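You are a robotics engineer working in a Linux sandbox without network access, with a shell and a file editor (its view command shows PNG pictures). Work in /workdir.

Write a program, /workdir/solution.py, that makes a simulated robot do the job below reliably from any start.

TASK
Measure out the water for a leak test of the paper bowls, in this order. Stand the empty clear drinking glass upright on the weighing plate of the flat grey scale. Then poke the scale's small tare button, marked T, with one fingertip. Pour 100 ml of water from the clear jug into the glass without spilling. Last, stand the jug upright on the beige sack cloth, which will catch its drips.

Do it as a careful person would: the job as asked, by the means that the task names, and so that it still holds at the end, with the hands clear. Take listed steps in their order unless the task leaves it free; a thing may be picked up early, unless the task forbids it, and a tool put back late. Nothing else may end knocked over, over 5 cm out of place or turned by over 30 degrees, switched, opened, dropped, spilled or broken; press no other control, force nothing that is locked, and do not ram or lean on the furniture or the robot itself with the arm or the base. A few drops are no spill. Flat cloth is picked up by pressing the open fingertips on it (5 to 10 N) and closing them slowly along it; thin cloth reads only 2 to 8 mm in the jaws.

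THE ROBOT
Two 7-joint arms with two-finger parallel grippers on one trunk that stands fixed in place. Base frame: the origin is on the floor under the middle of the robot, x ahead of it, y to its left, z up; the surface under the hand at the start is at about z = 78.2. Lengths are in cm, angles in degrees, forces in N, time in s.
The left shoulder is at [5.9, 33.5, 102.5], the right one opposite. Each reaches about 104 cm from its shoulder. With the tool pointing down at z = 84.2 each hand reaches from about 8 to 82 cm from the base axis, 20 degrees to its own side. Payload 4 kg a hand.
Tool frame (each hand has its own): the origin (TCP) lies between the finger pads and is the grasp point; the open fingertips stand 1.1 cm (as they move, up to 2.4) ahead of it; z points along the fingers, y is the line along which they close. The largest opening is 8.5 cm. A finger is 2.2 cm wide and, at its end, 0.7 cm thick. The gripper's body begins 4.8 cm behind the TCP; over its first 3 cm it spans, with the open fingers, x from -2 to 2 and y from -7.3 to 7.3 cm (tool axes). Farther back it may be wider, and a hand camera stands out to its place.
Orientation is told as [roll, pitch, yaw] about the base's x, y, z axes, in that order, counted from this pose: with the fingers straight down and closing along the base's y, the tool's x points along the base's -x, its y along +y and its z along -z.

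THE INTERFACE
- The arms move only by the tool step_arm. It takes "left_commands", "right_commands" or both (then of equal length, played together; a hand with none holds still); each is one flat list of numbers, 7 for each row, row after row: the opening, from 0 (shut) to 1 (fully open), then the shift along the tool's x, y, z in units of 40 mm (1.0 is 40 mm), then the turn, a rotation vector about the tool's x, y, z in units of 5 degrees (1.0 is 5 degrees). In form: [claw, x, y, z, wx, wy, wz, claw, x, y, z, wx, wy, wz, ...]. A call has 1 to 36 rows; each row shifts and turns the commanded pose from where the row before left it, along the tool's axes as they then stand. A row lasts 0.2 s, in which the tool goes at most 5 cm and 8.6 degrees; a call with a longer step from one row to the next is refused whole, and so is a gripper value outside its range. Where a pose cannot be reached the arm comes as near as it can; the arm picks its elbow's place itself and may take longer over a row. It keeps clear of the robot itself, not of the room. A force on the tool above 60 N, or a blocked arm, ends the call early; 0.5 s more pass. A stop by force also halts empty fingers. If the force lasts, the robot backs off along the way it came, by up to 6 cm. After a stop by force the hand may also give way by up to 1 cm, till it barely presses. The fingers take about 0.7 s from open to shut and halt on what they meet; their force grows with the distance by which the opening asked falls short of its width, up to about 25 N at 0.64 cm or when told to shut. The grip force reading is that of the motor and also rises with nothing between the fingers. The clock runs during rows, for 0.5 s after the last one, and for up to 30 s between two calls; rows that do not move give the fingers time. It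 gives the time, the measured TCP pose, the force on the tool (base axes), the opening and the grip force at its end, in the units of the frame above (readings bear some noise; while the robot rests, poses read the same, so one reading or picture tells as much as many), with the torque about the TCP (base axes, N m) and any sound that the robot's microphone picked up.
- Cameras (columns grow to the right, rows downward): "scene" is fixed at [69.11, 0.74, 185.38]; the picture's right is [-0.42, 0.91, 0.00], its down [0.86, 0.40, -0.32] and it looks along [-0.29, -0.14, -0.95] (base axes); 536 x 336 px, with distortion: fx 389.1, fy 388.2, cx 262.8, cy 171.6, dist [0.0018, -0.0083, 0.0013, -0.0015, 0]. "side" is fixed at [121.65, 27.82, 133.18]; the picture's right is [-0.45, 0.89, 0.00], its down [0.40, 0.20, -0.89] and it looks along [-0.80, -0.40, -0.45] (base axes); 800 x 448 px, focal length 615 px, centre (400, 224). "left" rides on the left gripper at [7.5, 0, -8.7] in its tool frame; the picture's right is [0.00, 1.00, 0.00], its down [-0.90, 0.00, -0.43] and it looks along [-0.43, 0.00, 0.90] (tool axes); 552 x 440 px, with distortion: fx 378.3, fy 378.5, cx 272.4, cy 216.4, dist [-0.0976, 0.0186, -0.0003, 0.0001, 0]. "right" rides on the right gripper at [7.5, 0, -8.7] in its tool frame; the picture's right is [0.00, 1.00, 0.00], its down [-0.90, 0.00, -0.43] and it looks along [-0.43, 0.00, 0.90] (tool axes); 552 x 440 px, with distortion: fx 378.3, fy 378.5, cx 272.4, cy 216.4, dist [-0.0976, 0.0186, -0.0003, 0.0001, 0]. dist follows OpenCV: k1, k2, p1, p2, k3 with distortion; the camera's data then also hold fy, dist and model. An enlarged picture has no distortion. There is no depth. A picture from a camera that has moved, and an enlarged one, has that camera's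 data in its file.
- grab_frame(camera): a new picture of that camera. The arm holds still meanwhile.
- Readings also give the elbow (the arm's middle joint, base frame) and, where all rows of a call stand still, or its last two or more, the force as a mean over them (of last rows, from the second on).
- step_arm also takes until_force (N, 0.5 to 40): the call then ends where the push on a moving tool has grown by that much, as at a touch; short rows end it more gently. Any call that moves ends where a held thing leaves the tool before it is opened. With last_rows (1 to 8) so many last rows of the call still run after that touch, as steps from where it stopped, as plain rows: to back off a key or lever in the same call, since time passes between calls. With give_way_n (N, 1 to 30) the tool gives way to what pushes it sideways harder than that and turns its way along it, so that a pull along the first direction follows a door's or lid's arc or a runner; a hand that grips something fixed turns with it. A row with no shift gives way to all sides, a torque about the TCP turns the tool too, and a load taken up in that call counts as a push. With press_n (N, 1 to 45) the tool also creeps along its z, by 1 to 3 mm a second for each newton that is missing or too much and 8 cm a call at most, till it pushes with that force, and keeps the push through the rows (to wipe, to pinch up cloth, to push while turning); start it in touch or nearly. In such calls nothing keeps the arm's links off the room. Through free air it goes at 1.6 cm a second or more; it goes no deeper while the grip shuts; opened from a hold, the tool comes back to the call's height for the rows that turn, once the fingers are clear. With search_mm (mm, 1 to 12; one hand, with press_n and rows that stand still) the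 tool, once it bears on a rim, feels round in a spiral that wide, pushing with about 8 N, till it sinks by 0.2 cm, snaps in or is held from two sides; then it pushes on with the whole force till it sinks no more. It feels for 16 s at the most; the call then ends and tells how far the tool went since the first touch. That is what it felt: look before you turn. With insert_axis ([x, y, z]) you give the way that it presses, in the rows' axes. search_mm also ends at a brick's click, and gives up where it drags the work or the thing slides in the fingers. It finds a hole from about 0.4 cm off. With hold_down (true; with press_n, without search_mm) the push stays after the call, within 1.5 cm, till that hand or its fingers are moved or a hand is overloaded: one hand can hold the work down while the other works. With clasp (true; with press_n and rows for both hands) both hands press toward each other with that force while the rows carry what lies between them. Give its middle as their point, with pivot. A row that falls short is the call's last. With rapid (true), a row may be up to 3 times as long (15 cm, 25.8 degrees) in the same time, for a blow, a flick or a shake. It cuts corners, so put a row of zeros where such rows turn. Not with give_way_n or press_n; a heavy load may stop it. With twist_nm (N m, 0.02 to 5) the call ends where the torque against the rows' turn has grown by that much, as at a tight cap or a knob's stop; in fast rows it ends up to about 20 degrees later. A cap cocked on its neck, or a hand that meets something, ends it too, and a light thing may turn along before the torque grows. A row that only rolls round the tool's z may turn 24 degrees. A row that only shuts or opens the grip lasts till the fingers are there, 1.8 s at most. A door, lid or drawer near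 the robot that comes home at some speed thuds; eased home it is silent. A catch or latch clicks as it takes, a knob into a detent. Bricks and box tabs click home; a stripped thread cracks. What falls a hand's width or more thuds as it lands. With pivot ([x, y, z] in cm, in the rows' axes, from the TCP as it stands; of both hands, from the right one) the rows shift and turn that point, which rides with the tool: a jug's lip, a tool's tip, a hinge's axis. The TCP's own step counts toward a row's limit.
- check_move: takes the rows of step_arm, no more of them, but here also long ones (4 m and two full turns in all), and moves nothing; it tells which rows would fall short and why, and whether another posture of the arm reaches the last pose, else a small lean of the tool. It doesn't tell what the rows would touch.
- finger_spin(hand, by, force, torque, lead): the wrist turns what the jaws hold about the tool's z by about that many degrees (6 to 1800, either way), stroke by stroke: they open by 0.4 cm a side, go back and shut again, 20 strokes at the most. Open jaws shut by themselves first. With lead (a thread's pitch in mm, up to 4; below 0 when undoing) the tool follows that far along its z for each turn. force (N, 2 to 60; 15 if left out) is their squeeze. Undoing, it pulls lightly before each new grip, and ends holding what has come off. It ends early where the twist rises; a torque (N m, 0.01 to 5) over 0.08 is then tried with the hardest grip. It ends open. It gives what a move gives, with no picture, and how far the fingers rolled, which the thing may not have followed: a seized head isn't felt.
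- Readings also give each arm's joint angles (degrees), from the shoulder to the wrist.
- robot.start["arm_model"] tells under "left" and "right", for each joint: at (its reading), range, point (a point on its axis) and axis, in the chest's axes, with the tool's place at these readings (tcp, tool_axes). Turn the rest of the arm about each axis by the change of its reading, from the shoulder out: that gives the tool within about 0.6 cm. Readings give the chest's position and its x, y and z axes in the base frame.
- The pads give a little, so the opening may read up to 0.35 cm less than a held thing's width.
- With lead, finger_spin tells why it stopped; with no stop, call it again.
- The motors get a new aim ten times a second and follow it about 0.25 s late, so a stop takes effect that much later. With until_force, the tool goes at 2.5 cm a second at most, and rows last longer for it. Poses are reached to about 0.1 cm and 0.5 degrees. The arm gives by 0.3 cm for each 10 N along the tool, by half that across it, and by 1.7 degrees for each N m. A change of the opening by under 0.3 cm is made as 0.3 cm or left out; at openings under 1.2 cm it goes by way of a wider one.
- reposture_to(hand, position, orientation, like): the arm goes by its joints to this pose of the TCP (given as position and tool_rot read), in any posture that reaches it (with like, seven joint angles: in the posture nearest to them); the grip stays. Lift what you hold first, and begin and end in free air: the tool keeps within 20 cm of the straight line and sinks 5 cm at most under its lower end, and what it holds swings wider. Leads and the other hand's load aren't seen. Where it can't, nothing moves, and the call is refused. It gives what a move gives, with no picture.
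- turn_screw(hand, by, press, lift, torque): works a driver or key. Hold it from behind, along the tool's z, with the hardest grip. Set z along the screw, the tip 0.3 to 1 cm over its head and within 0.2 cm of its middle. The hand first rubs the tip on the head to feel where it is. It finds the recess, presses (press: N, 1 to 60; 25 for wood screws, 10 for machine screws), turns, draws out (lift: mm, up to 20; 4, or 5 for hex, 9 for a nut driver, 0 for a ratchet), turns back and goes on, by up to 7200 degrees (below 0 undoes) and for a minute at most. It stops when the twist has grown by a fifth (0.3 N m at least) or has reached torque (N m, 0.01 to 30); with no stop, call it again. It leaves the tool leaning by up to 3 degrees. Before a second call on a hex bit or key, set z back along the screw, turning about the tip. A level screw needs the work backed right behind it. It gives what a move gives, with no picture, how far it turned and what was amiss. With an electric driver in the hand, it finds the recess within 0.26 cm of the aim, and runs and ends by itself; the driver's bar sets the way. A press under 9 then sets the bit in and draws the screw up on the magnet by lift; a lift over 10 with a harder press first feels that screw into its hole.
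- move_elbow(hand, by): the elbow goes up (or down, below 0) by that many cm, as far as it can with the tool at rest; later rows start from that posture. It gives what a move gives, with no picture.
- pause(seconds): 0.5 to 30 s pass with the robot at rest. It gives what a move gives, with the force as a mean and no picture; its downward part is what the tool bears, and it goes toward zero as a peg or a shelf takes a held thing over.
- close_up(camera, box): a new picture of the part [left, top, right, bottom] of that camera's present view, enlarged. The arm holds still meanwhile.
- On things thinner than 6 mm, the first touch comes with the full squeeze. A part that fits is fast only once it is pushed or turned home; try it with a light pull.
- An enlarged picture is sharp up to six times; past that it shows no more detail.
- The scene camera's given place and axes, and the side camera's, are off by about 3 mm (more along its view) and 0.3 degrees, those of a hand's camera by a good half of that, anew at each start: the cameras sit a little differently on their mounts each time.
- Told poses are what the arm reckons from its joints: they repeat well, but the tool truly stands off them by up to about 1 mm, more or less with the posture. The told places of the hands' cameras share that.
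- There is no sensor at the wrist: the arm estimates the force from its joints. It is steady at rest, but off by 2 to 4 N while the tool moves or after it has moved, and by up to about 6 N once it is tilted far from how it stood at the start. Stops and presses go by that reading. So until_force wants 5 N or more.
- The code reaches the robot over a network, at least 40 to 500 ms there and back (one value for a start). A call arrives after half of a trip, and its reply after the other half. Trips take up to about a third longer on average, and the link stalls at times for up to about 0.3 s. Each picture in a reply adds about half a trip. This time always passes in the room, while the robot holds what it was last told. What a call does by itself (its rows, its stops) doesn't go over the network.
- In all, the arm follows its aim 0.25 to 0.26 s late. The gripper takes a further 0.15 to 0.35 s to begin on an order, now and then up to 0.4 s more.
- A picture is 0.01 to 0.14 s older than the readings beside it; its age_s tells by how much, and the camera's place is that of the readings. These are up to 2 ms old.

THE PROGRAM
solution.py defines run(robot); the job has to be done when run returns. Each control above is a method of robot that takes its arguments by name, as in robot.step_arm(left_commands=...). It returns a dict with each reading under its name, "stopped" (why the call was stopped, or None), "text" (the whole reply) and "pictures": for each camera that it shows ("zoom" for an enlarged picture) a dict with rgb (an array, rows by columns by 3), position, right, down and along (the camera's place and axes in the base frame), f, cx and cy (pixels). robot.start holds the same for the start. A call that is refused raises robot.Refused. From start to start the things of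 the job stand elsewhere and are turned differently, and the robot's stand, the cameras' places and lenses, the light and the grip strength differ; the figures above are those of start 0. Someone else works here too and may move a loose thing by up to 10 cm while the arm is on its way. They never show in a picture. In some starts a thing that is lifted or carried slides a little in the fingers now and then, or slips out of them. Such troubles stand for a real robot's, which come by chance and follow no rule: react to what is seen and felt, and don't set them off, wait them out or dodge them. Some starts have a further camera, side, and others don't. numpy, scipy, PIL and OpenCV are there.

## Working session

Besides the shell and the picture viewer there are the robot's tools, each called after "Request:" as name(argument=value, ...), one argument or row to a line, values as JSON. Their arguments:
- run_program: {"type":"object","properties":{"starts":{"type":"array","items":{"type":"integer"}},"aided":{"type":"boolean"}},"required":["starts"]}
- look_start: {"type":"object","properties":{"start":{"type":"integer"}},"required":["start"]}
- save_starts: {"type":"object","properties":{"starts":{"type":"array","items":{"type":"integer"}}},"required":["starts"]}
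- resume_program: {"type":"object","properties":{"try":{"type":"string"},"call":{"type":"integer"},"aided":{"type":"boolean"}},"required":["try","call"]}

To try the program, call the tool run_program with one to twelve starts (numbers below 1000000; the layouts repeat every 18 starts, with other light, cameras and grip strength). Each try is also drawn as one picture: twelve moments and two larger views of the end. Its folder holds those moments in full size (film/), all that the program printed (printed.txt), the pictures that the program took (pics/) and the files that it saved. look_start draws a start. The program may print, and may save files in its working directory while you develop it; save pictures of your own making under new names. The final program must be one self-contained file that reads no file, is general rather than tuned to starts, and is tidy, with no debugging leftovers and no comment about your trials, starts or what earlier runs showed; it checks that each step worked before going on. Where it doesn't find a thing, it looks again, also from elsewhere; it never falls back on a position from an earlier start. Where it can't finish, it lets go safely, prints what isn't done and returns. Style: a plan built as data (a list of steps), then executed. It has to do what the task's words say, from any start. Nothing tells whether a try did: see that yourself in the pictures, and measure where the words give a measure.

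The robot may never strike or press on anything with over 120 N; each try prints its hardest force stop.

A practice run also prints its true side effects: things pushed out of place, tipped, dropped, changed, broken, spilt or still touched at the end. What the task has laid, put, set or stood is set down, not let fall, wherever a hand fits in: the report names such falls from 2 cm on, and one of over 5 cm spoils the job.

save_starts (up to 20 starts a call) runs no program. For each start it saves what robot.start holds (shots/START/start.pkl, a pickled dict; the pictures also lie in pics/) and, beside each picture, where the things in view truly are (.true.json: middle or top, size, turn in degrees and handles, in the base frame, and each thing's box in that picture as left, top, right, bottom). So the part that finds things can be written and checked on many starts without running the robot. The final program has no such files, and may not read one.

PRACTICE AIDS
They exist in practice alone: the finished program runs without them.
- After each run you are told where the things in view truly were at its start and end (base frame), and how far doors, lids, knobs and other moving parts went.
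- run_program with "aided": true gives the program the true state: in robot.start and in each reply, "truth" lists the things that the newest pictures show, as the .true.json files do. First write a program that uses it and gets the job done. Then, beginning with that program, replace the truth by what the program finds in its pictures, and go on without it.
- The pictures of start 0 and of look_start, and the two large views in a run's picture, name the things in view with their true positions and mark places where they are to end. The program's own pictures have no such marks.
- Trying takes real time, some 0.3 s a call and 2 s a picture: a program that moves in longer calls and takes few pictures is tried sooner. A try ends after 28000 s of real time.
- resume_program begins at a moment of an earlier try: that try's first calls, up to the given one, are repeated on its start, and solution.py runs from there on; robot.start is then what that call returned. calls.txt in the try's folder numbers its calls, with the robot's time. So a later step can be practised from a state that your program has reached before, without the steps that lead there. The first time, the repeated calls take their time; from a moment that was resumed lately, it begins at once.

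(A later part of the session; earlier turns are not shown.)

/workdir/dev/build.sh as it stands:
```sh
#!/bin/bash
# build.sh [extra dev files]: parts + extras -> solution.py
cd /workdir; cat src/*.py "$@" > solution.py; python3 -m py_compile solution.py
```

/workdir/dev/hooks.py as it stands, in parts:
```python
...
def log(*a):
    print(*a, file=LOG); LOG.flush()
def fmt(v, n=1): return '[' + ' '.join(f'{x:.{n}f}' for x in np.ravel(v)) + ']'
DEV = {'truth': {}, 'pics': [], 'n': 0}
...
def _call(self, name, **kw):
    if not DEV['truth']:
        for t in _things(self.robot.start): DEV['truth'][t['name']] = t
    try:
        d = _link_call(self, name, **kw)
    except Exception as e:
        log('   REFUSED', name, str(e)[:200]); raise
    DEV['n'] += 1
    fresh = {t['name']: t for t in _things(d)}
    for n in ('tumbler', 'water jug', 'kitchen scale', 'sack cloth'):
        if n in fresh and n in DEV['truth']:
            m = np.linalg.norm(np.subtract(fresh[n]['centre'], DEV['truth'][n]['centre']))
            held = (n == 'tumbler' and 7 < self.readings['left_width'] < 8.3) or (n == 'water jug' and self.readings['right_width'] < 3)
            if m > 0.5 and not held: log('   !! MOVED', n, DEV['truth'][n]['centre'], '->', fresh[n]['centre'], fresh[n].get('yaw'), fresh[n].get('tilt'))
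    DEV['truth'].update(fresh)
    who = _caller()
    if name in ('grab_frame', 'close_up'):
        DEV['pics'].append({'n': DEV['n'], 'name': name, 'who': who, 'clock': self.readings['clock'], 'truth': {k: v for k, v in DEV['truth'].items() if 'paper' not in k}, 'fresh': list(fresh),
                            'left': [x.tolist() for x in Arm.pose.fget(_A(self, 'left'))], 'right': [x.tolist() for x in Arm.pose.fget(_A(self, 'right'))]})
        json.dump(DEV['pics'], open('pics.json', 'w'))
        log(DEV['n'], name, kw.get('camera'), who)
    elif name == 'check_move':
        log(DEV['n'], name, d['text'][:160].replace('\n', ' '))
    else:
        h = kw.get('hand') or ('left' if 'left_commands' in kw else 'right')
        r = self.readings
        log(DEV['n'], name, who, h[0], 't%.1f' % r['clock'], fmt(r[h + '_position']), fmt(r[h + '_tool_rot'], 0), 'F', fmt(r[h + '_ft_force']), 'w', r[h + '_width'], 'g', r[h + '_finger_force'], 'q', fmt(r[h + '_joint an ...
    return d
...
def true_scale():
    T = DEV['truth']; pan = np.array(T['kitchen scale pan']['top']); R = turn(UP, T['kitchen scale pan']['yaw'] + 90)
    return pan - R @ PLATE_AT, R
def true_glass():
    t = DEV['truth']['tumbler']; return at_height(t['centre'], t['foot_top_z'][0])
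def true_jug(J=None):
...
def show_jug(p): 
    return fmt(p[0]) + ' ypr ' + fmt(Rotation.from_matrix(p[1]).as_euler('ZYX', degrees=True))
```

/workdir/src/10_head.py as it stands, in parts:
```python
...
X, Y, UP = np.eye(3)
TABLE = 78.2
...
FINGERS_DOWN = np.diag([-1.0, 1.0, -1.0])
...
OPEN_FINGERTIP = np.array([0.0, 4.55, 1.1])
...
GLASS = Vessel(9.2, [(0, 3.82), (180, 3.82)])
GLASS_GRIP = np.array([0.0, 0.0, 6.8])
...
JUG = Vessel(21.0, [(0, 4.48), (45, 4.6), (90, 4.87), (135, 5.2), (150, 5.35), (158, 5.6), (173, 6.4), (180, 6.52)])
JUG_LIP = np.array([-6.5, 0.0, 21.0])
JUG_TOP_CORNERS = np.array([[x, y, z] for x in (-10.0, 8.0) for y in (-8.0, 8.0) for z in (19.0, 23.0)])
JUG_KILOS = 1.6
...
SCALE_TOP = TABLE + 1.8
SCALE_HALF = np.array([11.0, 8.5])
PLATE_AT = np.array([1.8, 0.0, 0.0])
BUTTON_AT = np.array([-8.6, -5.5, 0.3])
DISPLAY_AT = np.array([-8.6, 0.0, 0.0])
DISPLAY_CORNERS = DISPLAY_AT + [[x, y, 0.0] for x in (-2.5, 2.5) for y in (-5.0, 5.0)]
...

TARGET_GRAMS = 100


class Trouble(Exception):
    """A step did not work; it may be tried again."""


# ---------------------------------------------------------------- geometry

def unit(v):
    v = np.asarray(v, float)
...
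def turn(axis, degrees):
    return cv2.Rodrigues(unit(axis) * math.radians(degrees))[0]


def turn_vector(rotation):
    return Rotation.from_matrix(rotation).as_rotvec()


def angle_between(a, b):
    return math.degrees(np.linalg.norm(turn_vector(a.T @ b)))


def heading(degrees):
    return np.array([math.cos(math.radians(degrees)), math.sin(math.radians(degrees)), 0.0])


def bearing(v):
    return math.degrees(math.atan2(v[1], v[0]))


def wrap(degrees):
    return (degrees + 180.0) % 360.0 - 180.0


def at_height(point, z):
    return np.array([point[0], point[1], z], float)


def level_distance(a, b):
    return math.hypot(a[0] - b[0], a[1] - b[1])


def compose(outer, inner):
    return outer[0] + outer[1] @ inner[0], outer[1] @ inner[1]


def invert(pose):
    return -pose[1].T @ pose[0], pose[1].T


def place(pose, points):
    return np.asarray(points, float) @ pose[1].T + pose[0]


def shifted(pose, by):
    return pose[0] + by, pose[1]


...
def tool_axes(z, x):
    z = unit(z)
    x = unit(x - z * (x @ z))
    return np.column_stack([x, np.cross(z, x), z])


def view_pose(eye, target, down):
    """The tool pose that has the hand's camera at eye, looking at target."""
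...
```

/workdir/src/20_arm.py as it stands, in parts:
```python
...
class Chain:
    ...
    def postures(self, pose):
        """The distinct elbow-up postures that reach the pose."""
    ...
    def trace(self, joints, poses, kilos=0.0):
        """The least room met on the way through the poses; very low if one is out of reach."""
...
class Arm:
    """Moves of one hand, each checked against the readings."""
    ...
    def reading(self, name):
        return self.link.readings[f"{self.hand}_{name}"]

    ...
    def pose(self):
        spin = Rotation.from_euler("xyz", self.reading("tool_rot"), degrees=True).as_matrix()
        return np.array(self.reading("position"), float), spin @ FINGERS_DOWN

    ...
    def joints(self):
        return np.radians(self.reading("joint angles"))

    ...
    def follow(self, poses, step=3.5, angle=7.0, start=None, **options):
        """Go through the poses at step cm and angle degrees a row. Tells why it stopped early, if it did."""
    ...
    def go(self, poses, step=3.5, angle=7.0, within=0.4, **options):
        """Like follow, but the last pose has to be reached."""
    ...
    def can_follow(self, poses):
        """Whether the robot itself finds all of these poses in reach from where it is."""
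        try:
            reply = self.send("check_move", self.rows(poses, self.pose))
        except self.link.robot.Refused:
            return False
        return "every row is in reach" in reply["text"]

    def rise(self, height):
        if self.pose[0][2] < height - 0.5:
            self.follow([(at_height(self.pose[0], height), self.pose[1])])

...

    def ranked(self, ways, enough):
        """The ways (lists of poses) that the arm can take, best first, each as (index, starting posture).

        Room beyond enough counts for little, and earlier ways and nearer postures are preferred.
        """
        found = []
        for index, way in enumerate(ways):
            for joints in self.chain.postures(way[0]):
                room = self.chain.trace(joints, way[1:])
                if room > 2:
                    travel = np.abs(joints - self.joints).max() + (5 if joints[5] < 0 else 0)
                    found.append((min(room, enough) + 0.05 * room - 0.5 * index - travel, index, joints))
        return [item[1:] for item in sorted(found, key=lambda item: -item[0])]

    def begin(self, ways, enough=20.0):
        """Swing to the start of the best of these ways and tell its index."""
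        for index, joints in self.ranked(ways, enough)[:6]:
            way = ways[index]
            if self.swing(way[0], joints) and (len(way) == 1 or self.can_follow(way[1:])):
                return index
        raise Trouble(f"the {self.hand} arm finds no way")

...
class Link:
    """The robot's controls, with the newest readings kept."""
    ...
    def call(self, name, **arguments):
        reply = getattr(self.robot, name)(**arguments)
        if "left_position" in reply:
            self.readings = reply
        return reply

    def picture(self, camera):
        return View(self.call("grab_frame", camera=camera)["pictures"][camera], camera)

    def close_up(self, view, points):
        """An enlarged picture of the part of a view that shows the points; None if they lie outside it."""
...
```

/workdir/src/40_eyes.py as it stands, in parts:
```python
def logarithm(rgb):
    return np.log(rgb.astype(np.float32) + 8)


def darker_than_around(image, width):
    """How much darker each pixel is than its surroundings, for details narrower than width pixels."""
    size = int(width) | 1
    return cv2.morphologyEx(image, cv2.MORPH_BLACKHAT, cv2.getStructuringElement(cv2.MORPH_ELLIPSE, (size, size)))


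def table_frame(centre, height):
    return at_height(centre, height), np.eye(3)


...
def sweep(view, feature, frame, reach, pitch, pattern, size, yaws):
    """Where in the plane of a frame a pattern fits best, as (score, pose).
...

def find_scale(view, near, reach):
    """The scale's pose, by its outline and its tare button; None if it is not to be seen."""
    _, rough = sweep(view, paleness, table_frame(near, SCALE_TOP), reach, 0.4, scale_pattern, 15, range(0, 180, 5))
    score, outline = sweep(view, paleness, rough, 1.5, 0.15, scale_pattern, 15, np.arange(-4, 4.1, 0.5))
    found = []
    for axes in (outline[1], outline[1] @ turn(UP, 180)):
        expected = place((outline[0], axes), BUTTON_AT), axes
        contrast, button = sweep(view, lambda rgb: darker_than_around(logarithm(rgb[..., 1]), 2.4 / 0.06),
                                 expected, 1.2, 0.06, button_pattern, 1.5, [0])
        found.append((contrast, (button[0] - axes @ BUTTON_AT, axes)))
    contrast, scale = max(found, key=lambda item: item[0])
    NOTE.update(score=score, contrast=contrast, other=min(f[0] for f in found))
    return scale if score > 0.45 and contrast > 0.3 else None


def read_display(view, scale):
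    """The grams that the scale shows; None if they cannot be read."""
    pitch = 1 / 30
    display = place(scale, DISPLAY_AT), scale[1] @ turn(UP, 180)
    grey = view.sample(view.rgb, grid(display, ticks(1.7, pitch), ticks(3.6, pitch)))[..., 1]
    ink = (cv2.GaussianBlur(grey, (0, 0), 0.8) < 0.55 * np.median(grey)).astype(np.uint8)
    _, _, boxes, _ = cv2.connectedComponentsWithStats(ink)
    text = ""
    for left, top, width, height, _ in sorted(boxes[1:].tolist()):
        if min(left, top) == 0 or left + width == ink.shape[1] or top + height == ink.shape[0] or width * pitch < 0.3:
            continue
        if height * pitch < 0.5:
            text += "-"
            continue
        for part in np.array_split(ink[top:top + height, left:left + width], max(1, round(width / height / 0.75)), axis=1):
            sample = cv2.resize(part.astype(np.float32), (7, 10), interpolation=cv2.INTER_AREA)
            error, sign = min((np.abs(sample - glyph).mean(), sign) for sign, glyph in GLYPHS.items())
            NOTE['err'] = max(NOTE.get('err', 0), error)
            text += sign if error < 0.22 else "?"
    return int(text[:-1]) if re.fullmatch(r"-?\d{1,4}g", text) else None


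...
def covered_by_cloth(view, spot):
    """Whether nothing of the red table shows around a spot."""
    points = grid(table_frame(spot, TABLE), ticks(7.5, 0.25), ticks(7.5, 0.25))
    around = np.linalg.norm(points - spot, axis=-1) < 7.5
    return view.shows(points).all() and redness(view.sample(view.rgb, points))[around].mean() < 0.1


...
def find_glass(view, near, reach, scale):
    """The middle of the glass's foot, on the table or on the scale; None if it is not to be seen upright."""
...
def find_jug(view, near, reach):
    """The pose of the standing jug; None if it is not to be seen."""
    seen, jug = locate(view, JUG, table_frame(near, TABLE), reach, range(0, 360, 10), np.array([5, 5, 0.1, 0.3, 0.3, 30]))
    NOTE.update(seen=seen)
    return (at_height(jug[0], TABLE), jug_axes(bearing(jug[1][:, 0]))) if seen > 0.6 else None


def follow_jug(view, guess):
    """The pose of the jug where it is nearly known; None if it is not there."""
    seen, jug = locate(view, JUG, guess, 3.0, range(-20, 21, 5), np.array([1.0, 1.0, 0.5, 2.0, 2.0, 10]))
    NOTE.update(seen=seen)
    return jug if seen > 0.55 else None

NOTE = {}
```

```bash
cd /workdir && python3 - <<'E'
p='src/20_arm.py'; s=open(p).read()
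s=s.replace("def ranked(self, ways, enough):","def ranked(self, ways, kilos):")
s=s.replace("""        Room beyond enough counts for little, and earlier ways and nearer postures are preferred.
""","""        Ample room counts for little more than enough, and earlier ways and nearer postures are preferred.
""")
s=s.replace("room = self.chain.trace(joints, way[1:])","room = self.chain.trace(joints, way[1:], kilos)")
s=s.replace("min(room, enough)","min(room, 20)")
s=s.replace("def begin(self, ways, enough=20.0):","def begin(self, ways, kilos=0.0):").replace("self.ranked(ways, enough)","self.ranked(ways, kilos)")
open(p,'w').write(s)
p='src/40_eyes.py'; s=open(p).read()
a=s.index('def find_scale'); b=s.index('def read_display')
s=s[:a]+'''def fit_to_button(view, scale):
    """A guess of the scale's pose, shifted to where its dark tare button is seen, as (contrast, pose)."""
    contrast, button = sweep(view, lambda rgb: darker_than_around(logarithm(rgb[..., 1]), 40),
                             (place(scale, BUTTON_AT), scale[1]), 1.2, 0.06, button_pattern, 1.5, [0])
    return contrast, (button[0] - scale[1] @ BUTTON_AT, scale[1])


def find_scale(view, near, reach):
    """The scale's pose, by its outline and its tare button; None if it is not to be seen."""
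    _, rough = sweep(view, paleness, table_frame(near, SCALE_TOP), reach, 0.4, scale_pattern, 15, range(0, 180, 5))
    score, outline = sweep(view, paleness, rough, 1.5, 0.15, scale_pattern, 15, np.arange(-4, 4.1, 0.5))
    contrast, scale = max((fit_to_button(view, (outline[0], outline[1] @ turn(UP, yaw))) for yaw in (0, 180)),
                          key=lambda item: item[0])
    NOTE.update(score=score, contrast=contrast)
    return scale if score > 0.45 and contrast > BUTTON_CONTRAST else None


'''+s[b:]
open(p,'w').write(s)
p='src/10_head.py'; s=open(p).read()
s=s.replace("DISPLAY_AT =","BUTTON_CONTRAST = 0.25\nDISPLAY_AT =",1)
open(p,'w').write(s)
E
cat > src/50_plans.py <<'E'
# ---------------------------------------------------------------- ways for the glass and the jug

# The jug is too heavy to pinch by its handle. It is held like on a fork: both fingers go sideways
# through the handle's loop and spread, one under its arch and one into its lower corner.
# These are tool poses in the jug's frame.
FORK_AXES = turn(UP, 8) @ tool_axes(Y, X)
FORK_HOLD = (np.array([6.6, 1.1, 12.6]), FORK_AXES)
FORK_WAY = [(np.array([8.7, -11.0, 35.0]), FORK_AXES @ turn(X, -45)),
            (np.array([8.1, -7.0, 14.5]), FORK_AXES),
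            (np.array([7.1, 0.0, 14.5]), FORK_AXES),
            (np.array([6.6, 1.6, 13.1]), FORK_AXES)]
FORK_YAW = -25.0

# To turn the handle to that side first, the fingers spread inside the jug's mouth.
MOUTH_HOLDS = [(np.array([0.0, 0.0, 19.6]), tool_axes(-UP, side * X)) for side in (1, -1)]

TURNING_HEIGHT = TABLE + 1.5
CARRYING_HEIGHT = TABLE + 4.2
STEEPEST_TILT = 88.0


def scale_distance(scale, point):
    return np.linalg.norm(np.maximum(np.abs(place(invert(scale), point)[:2]) - SCALE_HALF, 0))


def beside_scale(scale, point, gap):
    """Where the straight way from a point to the weighing plate comes within gap of the scale."""
    way = np.linspace(point, at_height(place(scale, PLATE_AT), point[2]), 100)
    return next(now for now in way if scale_distance(scale, now) < gap)


def yaw_of(pose):
    return bearing(pose[1][:, 0])


def jug_axes(yaw, tilt=0.0):
    """The jug's axes with its handle toward yaw, tipped over its spout by tilt."""
    return turn(UP, yaw) @ turn(Y, -tilt)


def upright(point, height, yaw):
    return at_height(point, height), jug_axes(yaw)


def fork_way(jug):
    return [compose(jug, pose) for pose in FORK_WAY]


def turning_way(jug, hold, places, by):
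    """Tool poses: over the jug, into its mouth, by way of the places, round by so many degrees, and down."""
    yaw = yaw_of(jug)
    stations = [shifted(jug, UP * 18), jug]
    stations += [upright(point, TURNING_HEIGHT, yaw) for point in (jug[0], *places)]
    stations += [upright(places[-1], TURNING_HEIGHT, yaw + by * share) for share in (1 / 3, 2 / 3, 1)]
    stations += [upright(places[-1], TABLE - 0.4, yaw + by)]
    return [compose(station, hold) for station in stations]


def pouring_pose(mouth, yaw, tilt):
    """The jug's pose at a tilt: the more it tips, the nearer its lip comes to the glass's mouth."""
    back = np.interp(tilt, [0, 25, 40, 50, 70, 85], [12.0, 7.0, 2.4, 1.4, 1.2, 1.4])
    over = np.interp(tilt, [0, 25, 40, 50, 70, 85], [14.0, 11.5, 7.8, 5.4, 2.8, 2.4])
    axes = jug_axes(yaw, tilt)
    return mouth + heading(yaw) * back + UP * over - axes @ JUG_LIP, axes


def pouring_way(mouth, yaw, first, last):
    return [pouring_pose(mouth, yaw, tilt) for tilt in np.linspace(first, last, 2 + int(abs(last - first) / 5))]

E
cat > src/60_job.py <<'E'

# ---------------------------------------------------------------- the job

FREE_HEIGHT = 113.0
SCALE_VIEWS = [(39, 5, 126), (44, -2, 134), (34, 14, 134), (50, 12, 134)]
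GLASS_VIEWS = [(39, 29, 128), (46, 20, 134), (34, 40, 134), (50, 40, 134), (32, 10, 134)]
JUG_VIEWS = [(38, -28, 139), (47, -20, 144), (34, -38, 144), (48, -40, 144), (30, -18, 144), (60, -16, 140)]
CLOTH_VIEWS = [(64, 0, 140), (58, -8, 146), (70, 10, 134)]
CLOTH_AREA = np.array([78.0, -20.0, TABLE])


class Job:
    """The steps of the job and what is known about the things so far."""

    def __init__(self, robot):
        self.link = Link(robot)
        self.left, self.right = Arm(self.link, "left"), Arm(self.link, "right")
        self.scale = self.glass = self.jug = None
        self.hold = None
        self.pour_yaw = self.tilt = None
        self.grams = 0

    @property
    def plate(self):
        return place(self.scale, PLATE_AT)

    @property
    def mouth(self):
        return self.glass + UP * GLASS.height

    @property
    def held_jug(self):
        return compose(self.right.pose, invert(self.hold))

    @property
    def passing_place(self):
        """A free place beside the scale's far corner."""
        return self.plate + np.array([13.0, -21.0, 0.0])

    # ------------------------------------------------------------ looking

    def aim(self, arm, eye, target):
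        """Bring a hand's camera to eye, looking at target, and take a picture."""
        eye, target = np.asarray(eye, float), np.asarray(target, float)
        arm.rise(FREE_HEIGHT)
        arm.begin([[view_pose(eye, target, turn(target - eye, roll) @ -X)] for roll in (0, 45, -45, 90, -90, 180)])

    def search(self, arm, eyes, find, name, target=None):
        """Look from one place after the other, straight down or at target, until find sees the thing."""
        for eye in eyes:
            centre = at_height(eye, TABLE) if target is None else target
            try:
                self.aim(arm, eye, centre)
            except Trouble:
                continue
            found = find(self.link.picture(arm.hand), centre)
            if found is not None:
                return found
        raise Trouble(f"the {name} is not to be seen")

    def look_for_scale(self):
        eyes = SCALE_VIEWS if self.scale is None else [self.plate + [-5, 0, 40]] + SCALE_VIEWS
        self.scale = self.search(self.left, eyes, lambda view, near: find_scale(view, near, 24), "scale")

    def look_for_glass(self):
        eyes = GLASS_VIEWS if self.glass is None else [at_height(self.glass + [-7, 0, 0], 120)] + GLASS_VIEWS
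        self.glass = self.search(self.left, eyes, lambda view, near: find_glass(view, near, 28, self.scale), "glass")

    def look_for_jug(self):
        eyes = JUG_VIEWS if self.jug is None else [at_height(self.jug[0] + [-6, 0, 0], 135)] + JUG_VIEWS
        self.jug = self.search(self.right, eyes, lambda view, near: find_jug(view, near, 22), "jug")

    def watch_scale(self):
        """Set the left camera where it sees the display, the glass and the jug's lip, and look."""
        self.aim(self.left, self.plate + [-10, 28, 44], self.plate + [-4, -2, 10])
        return self.link.picture("left")

    def watch_jug(self, foot):
        self.aim(self.left, at_height(foot + [-10, 24, 0], TABLE + 50), at_height(foot + [-3, 0, 0], TABLE + 17))

    def see_jug(self, guess):
        """The jug's pose as the left camera sees it, if that is near the guess."""
        for _ in range(2):
            zoom = self.link.close_up(self.link.picture("left"), place(guess, JUG_TOP_CORNERS))
            jug = zoom and follow_jug(zoom, guess)
            if jug:
                return jug
        raise Trouble("the jug is not where it should be")

    def weigh(self, view):
        for _ in range(3):
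            zoom = self.link.close_up(view, place(self.scale, DISPLAY_CORNERS))
            grams = zoom and read_display(zoom, self.scale)
            if grams is not None:
                return grams
        raise Trouble("the display cannot be read")

    # ------------------------------------------------------------ the glass

    def glass_on_plate(self):
        return self.glass[2] == SCALE_TOP and level_distance(self.glass, self.plate) < 3.0

    def make_room(self):
        self.aim(self.right, JUG_VIEWS[0], at_height(JUG_VIEWS[0], TABLE))

    def stand_glass(self):
        self.look_for_scale()
        self.look_for_glass()
        if not self.glass_on_plate():
            self.take_glass()
            self.put_glass_on_plate()
            self.look_for_scale()
            self.look_for_glass()
        if not self.glass_on_plate():
            raise Trouble("the glass is not on the plate")

    def take_glass(self):
        arm = self.left
        stations = [self.glass + UP * 30, self.glass + GLASS_GRIP, self.plate + GLASS_GRIP]
        choices = [turn(UP, yaw) @ FINGERS_DOWN for yaw in (180, 150, 210, 120, 90)]
        axes = choices[arm.begin([[(station, axes) for station in stations] for axes in choices])]
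        arm.grip(1.0)
        for _ in range(4):
            arm.go([(self.glass + UP * 17, axes)])
            seen = find_glass(self.link.picture("left"), self.glass, 12, self.scale)
            if seen is None:
                raise Trouble("the glass is gone")
            moved, self.glass = level_distance(seen, self.glass), seen
            if moved < 1.5:
                break
        grip = self.glass + GLASS_GRIP
        beside = grip + axes[:, 0] * 3.0
        arm.go([(beside + UP * 5.5, axes)], within=0.15)
        arm.go([(beside, axes), (grip, axes)], until_force=8)
        if not 7.4 < arm.grip(0.0) < 8.3:
            raise Trouble("the glass is not in the fingers")

    def put_glass_on_plate(self):
        arm = self.left
        grip, axes = arm.pose
        rest = self.plate + GLASS_GRIP
        edge = beside_scale(self.scale, grip, 5.3)
        arm.go([(point, axes) for point in (grip + UP * 1.5, edge + UP * 1.5, at_height(edge, rest[2] + 1.2), rest + UP * 1.2)],
               step=0.7)
        self.glass = self.plate
        arm.follow([(rest - UP * 0.6, axes)], step=0.2, until_force=6)
        arm.grip(1.0)
        arm.go([shifted(arm.pose, UP * 9)], step=1.5)

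    def leave_glass(self):
        """Set the glass down if it is held, and draw the fingers straight up."""
        arm = self.left
        if arm.opening < 0.5 and arm.width > 7.4:
            arm.follow([shifted(arm.pose, -UP * 4)], step=0.2, until_force=6)
            arm.grip(1.0)
        if arm.pose[0][2] < TABLE + 15:
            self.glass = at_height(arm.pose[0], TABLE)
            arm.follow([shifted(arm.pose, UP * 8)], step=1.0)
        arm.grip(1.0)

    def tare(self):
        if self.grams > 0:
            return
        arm = self.left
        tip = OPEN_FINGERTIP * [1, -1, 1]

        def over_button(height, axes):
            return place(self.scale, BUTTON_AT) + UP * height - axes @ tip, axes

        choices = [self.scale[1] @ turn(UP, yaw) @ turn(X, 12) @ FINGERS_DOWN for yaw in (15, 30, 0)]
        axes = choices[arm.begin([[over_button(30, axes), over_button(0, axes)] for axes in choices])]
        arm.go([over_button(10, axes)])
        contrast, scale = fit_to_button(self.link.picture("left"), self.scale)
        if contrast < BUTTON_CONTRAST:
            raise Trouble("the tare button is not where it was")
        self.scale = scale
        arm.go([over_button(0.8, axes)], within=0.15)
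        arm.follow([over_button(-0.8, axes)], step=0.15, until_force=8)
        arm.go([over_button(12, axes)])
        if abs(self.weigh(self.watch_scale())) > 1:
            raise Trouble("the scale does not show zero")

    # ------------------------------------------------------------ the jug

    def tool_way(self, jug_poses):
        return [compose(pose, self.hold) for pose in jug_poses]

    def handle_in_reach(self):
        way = fork_way(self.jug) + [compose(shifted(self.jug, UP * 4), FORK_HOLD)]
        chain = self.right.chain
        return abs(wrap(yaw_of(self.jug) - FORK_YAW)) < 45 and any(
            joints[5] > 0 and chain.trace(joints, way[1:], JUG_KILOS) > 14 for joints in chain.postures(way[0]))

    def turn_jug(self):
        """See to it that the handle points where the right hand can get through it."""
        self.watch_scale()
        self.look_for_jug()
        if self.handle_in_reach():
            return
        arm = self.right
        places = [np.array([np.clip(self.plate[0], 40, 46), self.plate[1] - 26, TABLE])]
        if self.jug[0][0] > self.plate[0] + 10:
            places.insert(0, self.passing_place)
        by = wrap(FORK_YAW - yaw_of(self.jug))
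        choices = [(hold, angle) for angle in (by, by - math.copysign(360, by)) for hold in MOUTH_HOLDS]
        hold, by = choices[arm.begin([turning_way(self.jug, hold, places, angle) for hold, angle in choices], JUG_KILOS)]
        arm.grip(0.2)
        arm.go([compose(shifted(self.jug, UP * 14), hold)])
        seen = find_jug(self.link.picture("right"), self.jug[0], 12)
        if seen is None or level_distance(seen[0], self.jug[0]) > 1.5:
            raise Trouble("the jug is not where it was")
        self.jug = seen[0], self.jug[1]
        way = turning_way(self.jug, hold, places, by)
        arm.go([shifted(way[1], UP * 4)], within=0.2)
        arm.go(way[1:2], until_force=8)
        if not 5.6 < arm.grip(1.0) < 7.2:
            raise Trouble("the fingers do not bear on the jug's mouth")
        arm.go(way[2:3], step=0.3, within=0.6)
        arm.go(way[3:-1], step=1.0, angle=5, within=0.6)
        self.leave_mouth()
        self.look_for_jug()
        if not self.handle_in_reach():
            raise Trouble("the handle is still out of reach")

    def leave_mouth(self):
        arm = self.right
        position, axes = arm.pose
        depth = MOUTH_HOLDS[0][0][2]
        if position[2] < TABLE + JUG.height + 3 and axes[2, 2] < -0.9:
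            self.jug = at_height(position, TABLE), self.jug[1]
            if arm.opening > 0.5:
                arm.follow([(at_height(position, TABLE + depth - 0.4), axes)], step=0.3, until_force=22)
            arm.grip(0.2)
            arm.follow([shifted(arm.pose, UP * 10)], step=1.5)
        arm.rise(FREE_HEIGHT)
        arm.grip(1.0)

    def take_jug(self):
        arm = self.right
        arm.begin([fork_way(self.jug)], JUG_KILOS)
        arm.grip(0.15)
        self.watch_jug(self.jug[0])
        arm.go(fork_way(self.jug)[1:2], step=2.5, within=0.2)
        if level_distance(place(self.see_jug(self.jug), JUG_LIP), place(self.jug, JUG_LIP)) > 1.5:
            raise Trouble("the jug is not where it was")
        arm.go(fork_way(self.jug)[2:], until_force=10)
        if not 6.6 < arm.grip(1.0) < 7.8:
            raise Trouble("the fingers do not bear on the handle")
        self.hold = FORK_HOLD
        jug = self.held_jug
        arm.go(self.tool_way([upright(jug[0], CARRYING_HEIGHT, yaw_of(jug))]), step=0.6, within=0.6)
        self.measure_hold()

    def measure_hold(self):
        """See how the jug sits on the fingers."""
        hold = compose(invert(self.see_jug(self.held_jug)), self.right.pose)
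        if np.linalg.norm(hold[0] - FORK_HOLD[0]) > 2.5 or angle_between(hold[1], FORK_AXES) > 20 or self.right.width > 7.9:
            raise Trouble("the jug has slid in the fingers")
        self.hold = hold

    def carry_jug(self, poses):
        self.right.go(self.tool_way(poses), step=1.5, angle=3, within=0.6)

    def put_jug_down(self):
        """Stand the jug on what lies under it and draw the fingers out of the handle."""
        arm = self.right
        if self.hold is not None:
            jug = self.held_jug
            self.jug = upright(jug[0], TABLE, yaw_of(jug))
            arm.follow(self.tool_way([shifted(self.jug, -UP * 0.4)]), step=0.3, angle=1, until_force=25)
            self.hold = None
        if abs(arm.pose[1][2, 2]) < 0.3 and arm.pose[0][2] < TABLE + JUG.height:
            arm.grip(0.15)
            raised = at_height(arm.pose[0], TABLE + FORK_WAY[2][0][2] - 0.6), arm.pose[1]
            out = shifted(raised, -arm.pose[1][:, 2] * 8.5)
            arm.follow([raised, out], step=1.2)
            arm.follow([compose(out, compose(invert(FORK_WAY[1]), FORK_WAY[0]))], step=2.5)
        arm.rise(FREE_HEIGHT)
        arm.grip(1.0)

    def give_up_jug(self):
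        if self.tilt is not None:
            self.right.follow(self.tool_way(pouring_way(self.mouth, self.pour_yaw, self.tilt, 0)), step=1.5, angle=4)
            self.tilt = None
        self.put_jug_down()

    # ------------------------------------------------------------ pouring

    def check_glass(self):
        """Look at the scale and the glass from the side, and give that picture."""
        view = self.watch_scale()
        glass = find_glass(view, self.glass, 6, self.scale)
        if glass is None or level_distance(glass, self.glass) > 1.2:
            raise Undone("the glass is not where it was")
        return view

    def choose_pour_yaw(self, passing):
        arm = self.right
        ways = {yaw: self.tool_way([passing] + pouring_way(self.mouth, yaw, 0, STEEPEST_TILT)) for yaw in range(-50, 6, 5)}
        rooms = {yaw: arm.chain.trace(arm.joints, way, JUG_KILOS) for yaw, way in ways.items()}
        for yaw in sorted(rooms, key=rooms.get, reverse=True)[:5]:
            if arm.can_follow(ways[yaw]):
                return yaw
        raise Trouble("the arm cannot tip the jug over the glass")

    def tip_jug(self, tilt):
        way = self.tool_way(pouring_way(self.mouth, self.pour_yaw, self.tilt, tilt))
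        self.tilt = max(self.tilt, tilt)
        self.right.go(way, step=1.5, angle=3, within=0.6)
        self.tilt = tilt

    def pour(self):
        passing = upright(self.passing_place, CARRYING_HEIGHT, FORK_YAW)
        self.grams = self.weigh(self.check_glass())
        if self.grams >= TARGET_GRAMS - 3:
            return
        self.pour_yaw = self.choose_pour_yaw(passing)
        self.carry_jug([passing, pouring_pose(self.mouth, self.pour_yaw, 0)])
        self.tilt = 0
        for tilt in (28, 42):
            self.tip_jug(tilt)
            self.measure_hold()
        self.fill(self.check_glass())
        self.tip_jug(0)
        self.tilt = None
        self.carry_jug([passing])

    def fill(self, view):
        """Tip the jug in ever smaller steps, letting the flow die down after each, until the scale shows enough."""
        arm = self.right
        aim, before = arm.pose, self.grams
        for count in range(200):
            last, self.grams = self.grams, self.weigh(view)
            missing = TARGET_GRAMS - self.grams
            log('   FILL t %.2f tilt %.2f g %d' % (self.link.call('pause', seconds=0.5)['clock'] if False else self.link.readings['clock'], self.tilt, self.grams), fmt(arm.reading('wrist_torque'), 2))
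            if missing <= 1:
                break
            if self.grams < before + 2:
                if count % 5 == 4:
                    self.measure_hold()
                self.tilt += 1.5
            elif self.grams <= last + 1:
                self.tilt += np.clip(0.65 * missing / GRAMS_PER_DEGREE, 0.08, 1.5)
            if self.tilt > STEEPEST_TILT:
                raise Trouble("the jug gives no more water")
            start, aim = aim, compose(pouring_pose(self.mouth, self.pour_yaw, self.tilt), self.hold)
            stopped = arm.follow([aim] * 3, step=0.6, angle=0.8, start=start)
            if stopped:
                raise Trouble(stopped)
        self.tip_jug(self.tilt - 8)
        self.grams = self.weigh(view)
        log('   POURED', self.grams)

    # ------------------------------------------------------------ the cloth

    def choose_spot(self, spots):
        """The jug's pose over the first of these spots where the arm can stand it and get out of the handle."""
        arm = self.right
        for spot in spots:
            rooms = {}
            for yaw in (-45, -60, -75, -30):
                jug = upright(spot, TABLE, yaw)
                way = self.tool_way([upright(spot, CARRYING_HEIGHT, yaw), jug]) + fork_way(jug)[1::-1]
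                rooms[yaw] = arm.chain.trace(arm.joints, way, JUG_KILOS)
            yaw = max(rooms, key=rooms.get)
            if rooms[yaw] > 10:
                return upright(spot, CARRYING_HEIGHT, yaw)
        raise Trouble("no place on the cloth is in reach")

    def stand_jug(self):
        spots = self.search(self.left, CLOTH_VIEWS, find_cloth, "cloth", CLOTH_AREA)
        over = self.choose_spot(spots)
        self.watch_jug(over[0])
        self.carry_jug([over])
        self.measure_hold()
        if not covered_by_cloth(self.link.picture("left"), over[0]):
            raise Trouble("the cloth is not under the jug")
        self.put_jug_down()
        jug = self.see_jug(self.jug)
        if not covered_by_cloth(self.link.picture("left"), jug[0]):
            raise Trouble("the jug is not on the cloth")

    def clear_hands(self):
        self.watch_scale()


Step = namedtuple("Step", "goal action recover back")

PLAN = [
    Step("make room for the left hand", Job.make_room, None, 0),
    Step("stand the glass on the weighing plate", Job.stand_glass, Job.leave_glass, 0),
    Step("poke the tare button", Job.tare, None, 1),
    Step("turn the jug's handle to the hand", Job.turn_jug, Job.leave_mouth, 0),
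    Step("take the jug by its handle", Job.take_jug, Job.give_up_jug, 1),
    Step("pour 100 ml into the glass", Job.pour, Job.give_up_jug, 2),
    Step("stand the jug on the cloth", Job.stand_jug, Job.give_up_jug, 3),
    Step("clear the hands", Job.clear_hands, None, 0),
]
MOST_TROUBLES = 4


def run(robot):
    job = Job(robot)
    index = troubles = 0
    while index < len(PLAN):
        step = PLAN[index]
        try:
            step.action(job)
            index += 1
        except Trouble as trouble:
            print(f"Trouble ({step.goal}): {trouble}")
            log('   TROUBLE', trouble)
            if step.recover:
                step.recover(job)
            troubles += 1
            if troubles > MOST_TROUBLES:
                print("Not done: " + "; ".join(rest.goal for rest in PLAN[index:]))
                return
            index = 0 if isinstance(trouble, Undone) else index - step.back
    print(f"Done: the scale shows {job.grams} g.")
E
python3 - <<'E'
p='/workdir/src/10_head.py'; s=open(p).read()
s=s.replace('TARGET_GRAMS = 100\n','TARGET_GRAMS = 100\nGRAMS_PER_DEGREE = 27.0\n')
s=s.replace('''    """A step did not work; it may be tried again."""
''','''    """A step did not work; it may be tried again."""


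class Undone(Trouble):
    """What an earlier step did no longer holds."""
''')
open(p,'w').write(s)
E
cat > dev/spy.py <<'E'

# ================= dev: log what the eyes find against the truth
def _note():
    t = ' '.join(f'{k}={v:.2f}' for k, v in NOTE.items()); NOTE.clear(); return t
def _perr(p, q):
    if p is None: return 'NONE'
    d = compose(invert(q), p); return fmt(d[0], 2) + fmt(np.degrees(turn_vector(d[1])))
def _spy(name, report):
    f = globals()[name]
    def g(*a):
        r = f(*a)
        try: t = report(r, *a)
        except Exception as e: t = 'no truth ' + repr(e)[:40]
        log('   EYE', name, t, _note()); return r
    globals()[name] = g
_spy('find_scale', lambda r, *a: _perr(r, true_scale()))
_spy('find_glass', lambda r, *a: 'NONE' if r is None else fmt(r - true_glass(), 2))
_spy('find_jug', lambda r, *a: _perr(r, true_jug()) + ' true ' + show_jug(true_jug()))
_spy('follow_jug', lambda r, v, g: _perr(r, true_jug()) + ' lip ' + ('' if r is None else fmt(place(r, JUG_LIP) - place(true_jug(), JUG_LIP), 2)) + ' guess ' + _perr(g, true_jug()) + ' truehold ' + _perr(compose(invert(true_jug()), JOB[0].right.pose), FORK_HOLD) + ' true ' + show_jug(true_jug()))
_spy('find_cloth', lambda r, *a: 'NONE' if r is None else fmt(r[0]) + str(DEV['truth']['sack cloth']['centre']))
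_spy('covered_by_cloth', lambda r, *a: str(r))
_spy('read_display', lambda r, *a: str(r))
JOB = []
_init = Job.__init__
def _i(self, robot): _init(self, robot); JOB.append(self)
Job.__init__ = _i
E
sed -i "s/self.readings\['right_width'\] < 3)/5.6 < self.readings['right_width'] < 8.0)/" dev/hooks.py
dev/build.sh dev/hooks.py dev/spy.py && echo ok
```

```text
ok
```

Request:
run_program(
  starts=[0,2],
  aided=true,
)

```text
start 0: the program ran to its end; ended at 365 s after 224 calls; force stops 0; side effects: none; picture: runs/020_start0/film.png
truly, at the start (base frame, cm): tumbler middle [42.0, 24.6, 82.8], turned 173.0 degrees; kitchen scale pan top [43.3, 0.0, 80.0], turned -90.0 degrees; kitchen scale tare button middle [32.9, -5.5, 80.1], slid to -0.0 (shut 0.0, open 0.2); water jug middle [41.0, -31.9, 88.7], turned 174.0 degrees; sack cloth middle [80.7, -25.9, 79.0], its own corners [[69.3, 5.0, 78.3], [54.2, -39.8, 78.5], [91.3, -57.5, 79.4], [107.5, -9.9, 78.8]], 94% lying open; kitchen scale middle [41.5, 0.0, 79.1], turned -90.0 degrees; paper offcut middle [61.3, 21.8, 78.7], turned -89.0 degrees; paper offcut middle [60.2, 27.3, 78.5], turned -90.0 degrees; paper offcut middle [64.6, 19.4, 78.5], turned -86.0 degrees; long paper trimming middle [63.6, 26.0, 79.2], its own corners [[56.8, 31.6, 79.0], [60.0, 27.0, 79.6], [71.0, 21.0, 78.5], [57.9, 32.5, 78.9]], 100% lying open; paper offcut middle [62.4, 28.0, 78.7], turned -90.0 degrees; paper offcut middle [62.0, 31.6, 80.9], turned -99.0 degrees; paper offcut middle [65.1, 23.7, 78.7], turned -90.0 degrees; paper offcut middle [63.4, 27.4, 78.9], turned -89.0 degrees; paper offcut middle [61.6, 32.9, 78.4], turned -90.0 degrees; paper offcut middle [70.4, 26.3, 80.6], turned -90.0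 degrees
truly, at the end (base frame, cm): tumbler middle [43.5, -0.1, 84.6], turned 173.0 degrees; kitchen scale pan top [43.3, 0.0, 80.0], turned -90.0 degrees; kitchen scale tare button middle [32.9, -5.5, 80.1], slid to -0.0 (shut 0.0, open 0.2); water jug middle [84.3, -20.2, 88.8], turned -75.0 degrees; sack cloth middle [80.7, -25.9, 78.9], its own corners [[69.4, 5.1, 78.3], [54.2, -39.9, 78.5], [91.3, -57.5, 79.3], [107.8, -10.0, 78.8]], 94% lying open; kitchen scale middle [41.5, 0.0, 79.1], turned -90.0 degrees
truly, parts that move: kitchen scale tare button slides from 0 (shut) to 2 (open) mm: -0 at the start, -0 to 2 on the way, -0 at the end
Trouble (turn the jug's handle to the hand): the handle is still out of reach
Done: the scale shows 105 g.

start 2: the program ran to its end; ended at 356 s after 207 calls; force stops 0; side effects: none; picture: runs/020_start2/film.png
truly, at the start (base frame, cm): tumbler middle [51.9, 21.3, 82.8], turned 93.0 degrees; kitchen scale pan top [48.3, 5.0, 80.0], turned -90.0 degrees; kitchen scale tare button middle [37.9, -0.5, 80.1], slid to -0.0 (shut 0.0, open 0.2); water jug middle [40.5, -30.1, 88.7], turned -4.0 degrees; sack cloth middle [85.7, -20.9, 79.0], its own corners [[74.3, 10.0, 78.3], [59.2, -34.9, 78.5], [96.3, -52.5, 79.4], [112.5, -4.9, 78.8]], 94% lying open; kitchen scale middle [46.5, 5.0, 79.1], turned -90.0 degrees
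truly, at the end (base frame, cm): tumbler middle [48.5, 4.8, 84.6], turned 94.0 degrees; kitchen scale pan top [48.3, 5.0, 80.0], turned -90.0 degrees; kitchen scale tare button middle [37.9, -0.5, 80.1], slid to -0.0 (shut 0.0, open 0.2); water jug middle [84.4, -17.8, 88.8], turned -74.0 degrees; sack cloth middle [85.4, -21.1, 78.8], its own corners [[74.3, 10.0, 78.3], [58.6, -36.2, 78.5], [96.3, -52.4, 79.6], [112.6, -4.9, 78.8]], 96% lying open; kitchen scale middle [46.5, 5.0, 79.1], turned -90.0 degrees
truly, parts that move: kitchen scale tare button slides from 0 (shut) to 2 (open) mm: -0 at the start, -0 to 2 on the way, -0 at the end
Trouble (turn the jug's handle to the hand): the fingers do not bear on the jug's mouth
Done: the scale shows 99 g.
```

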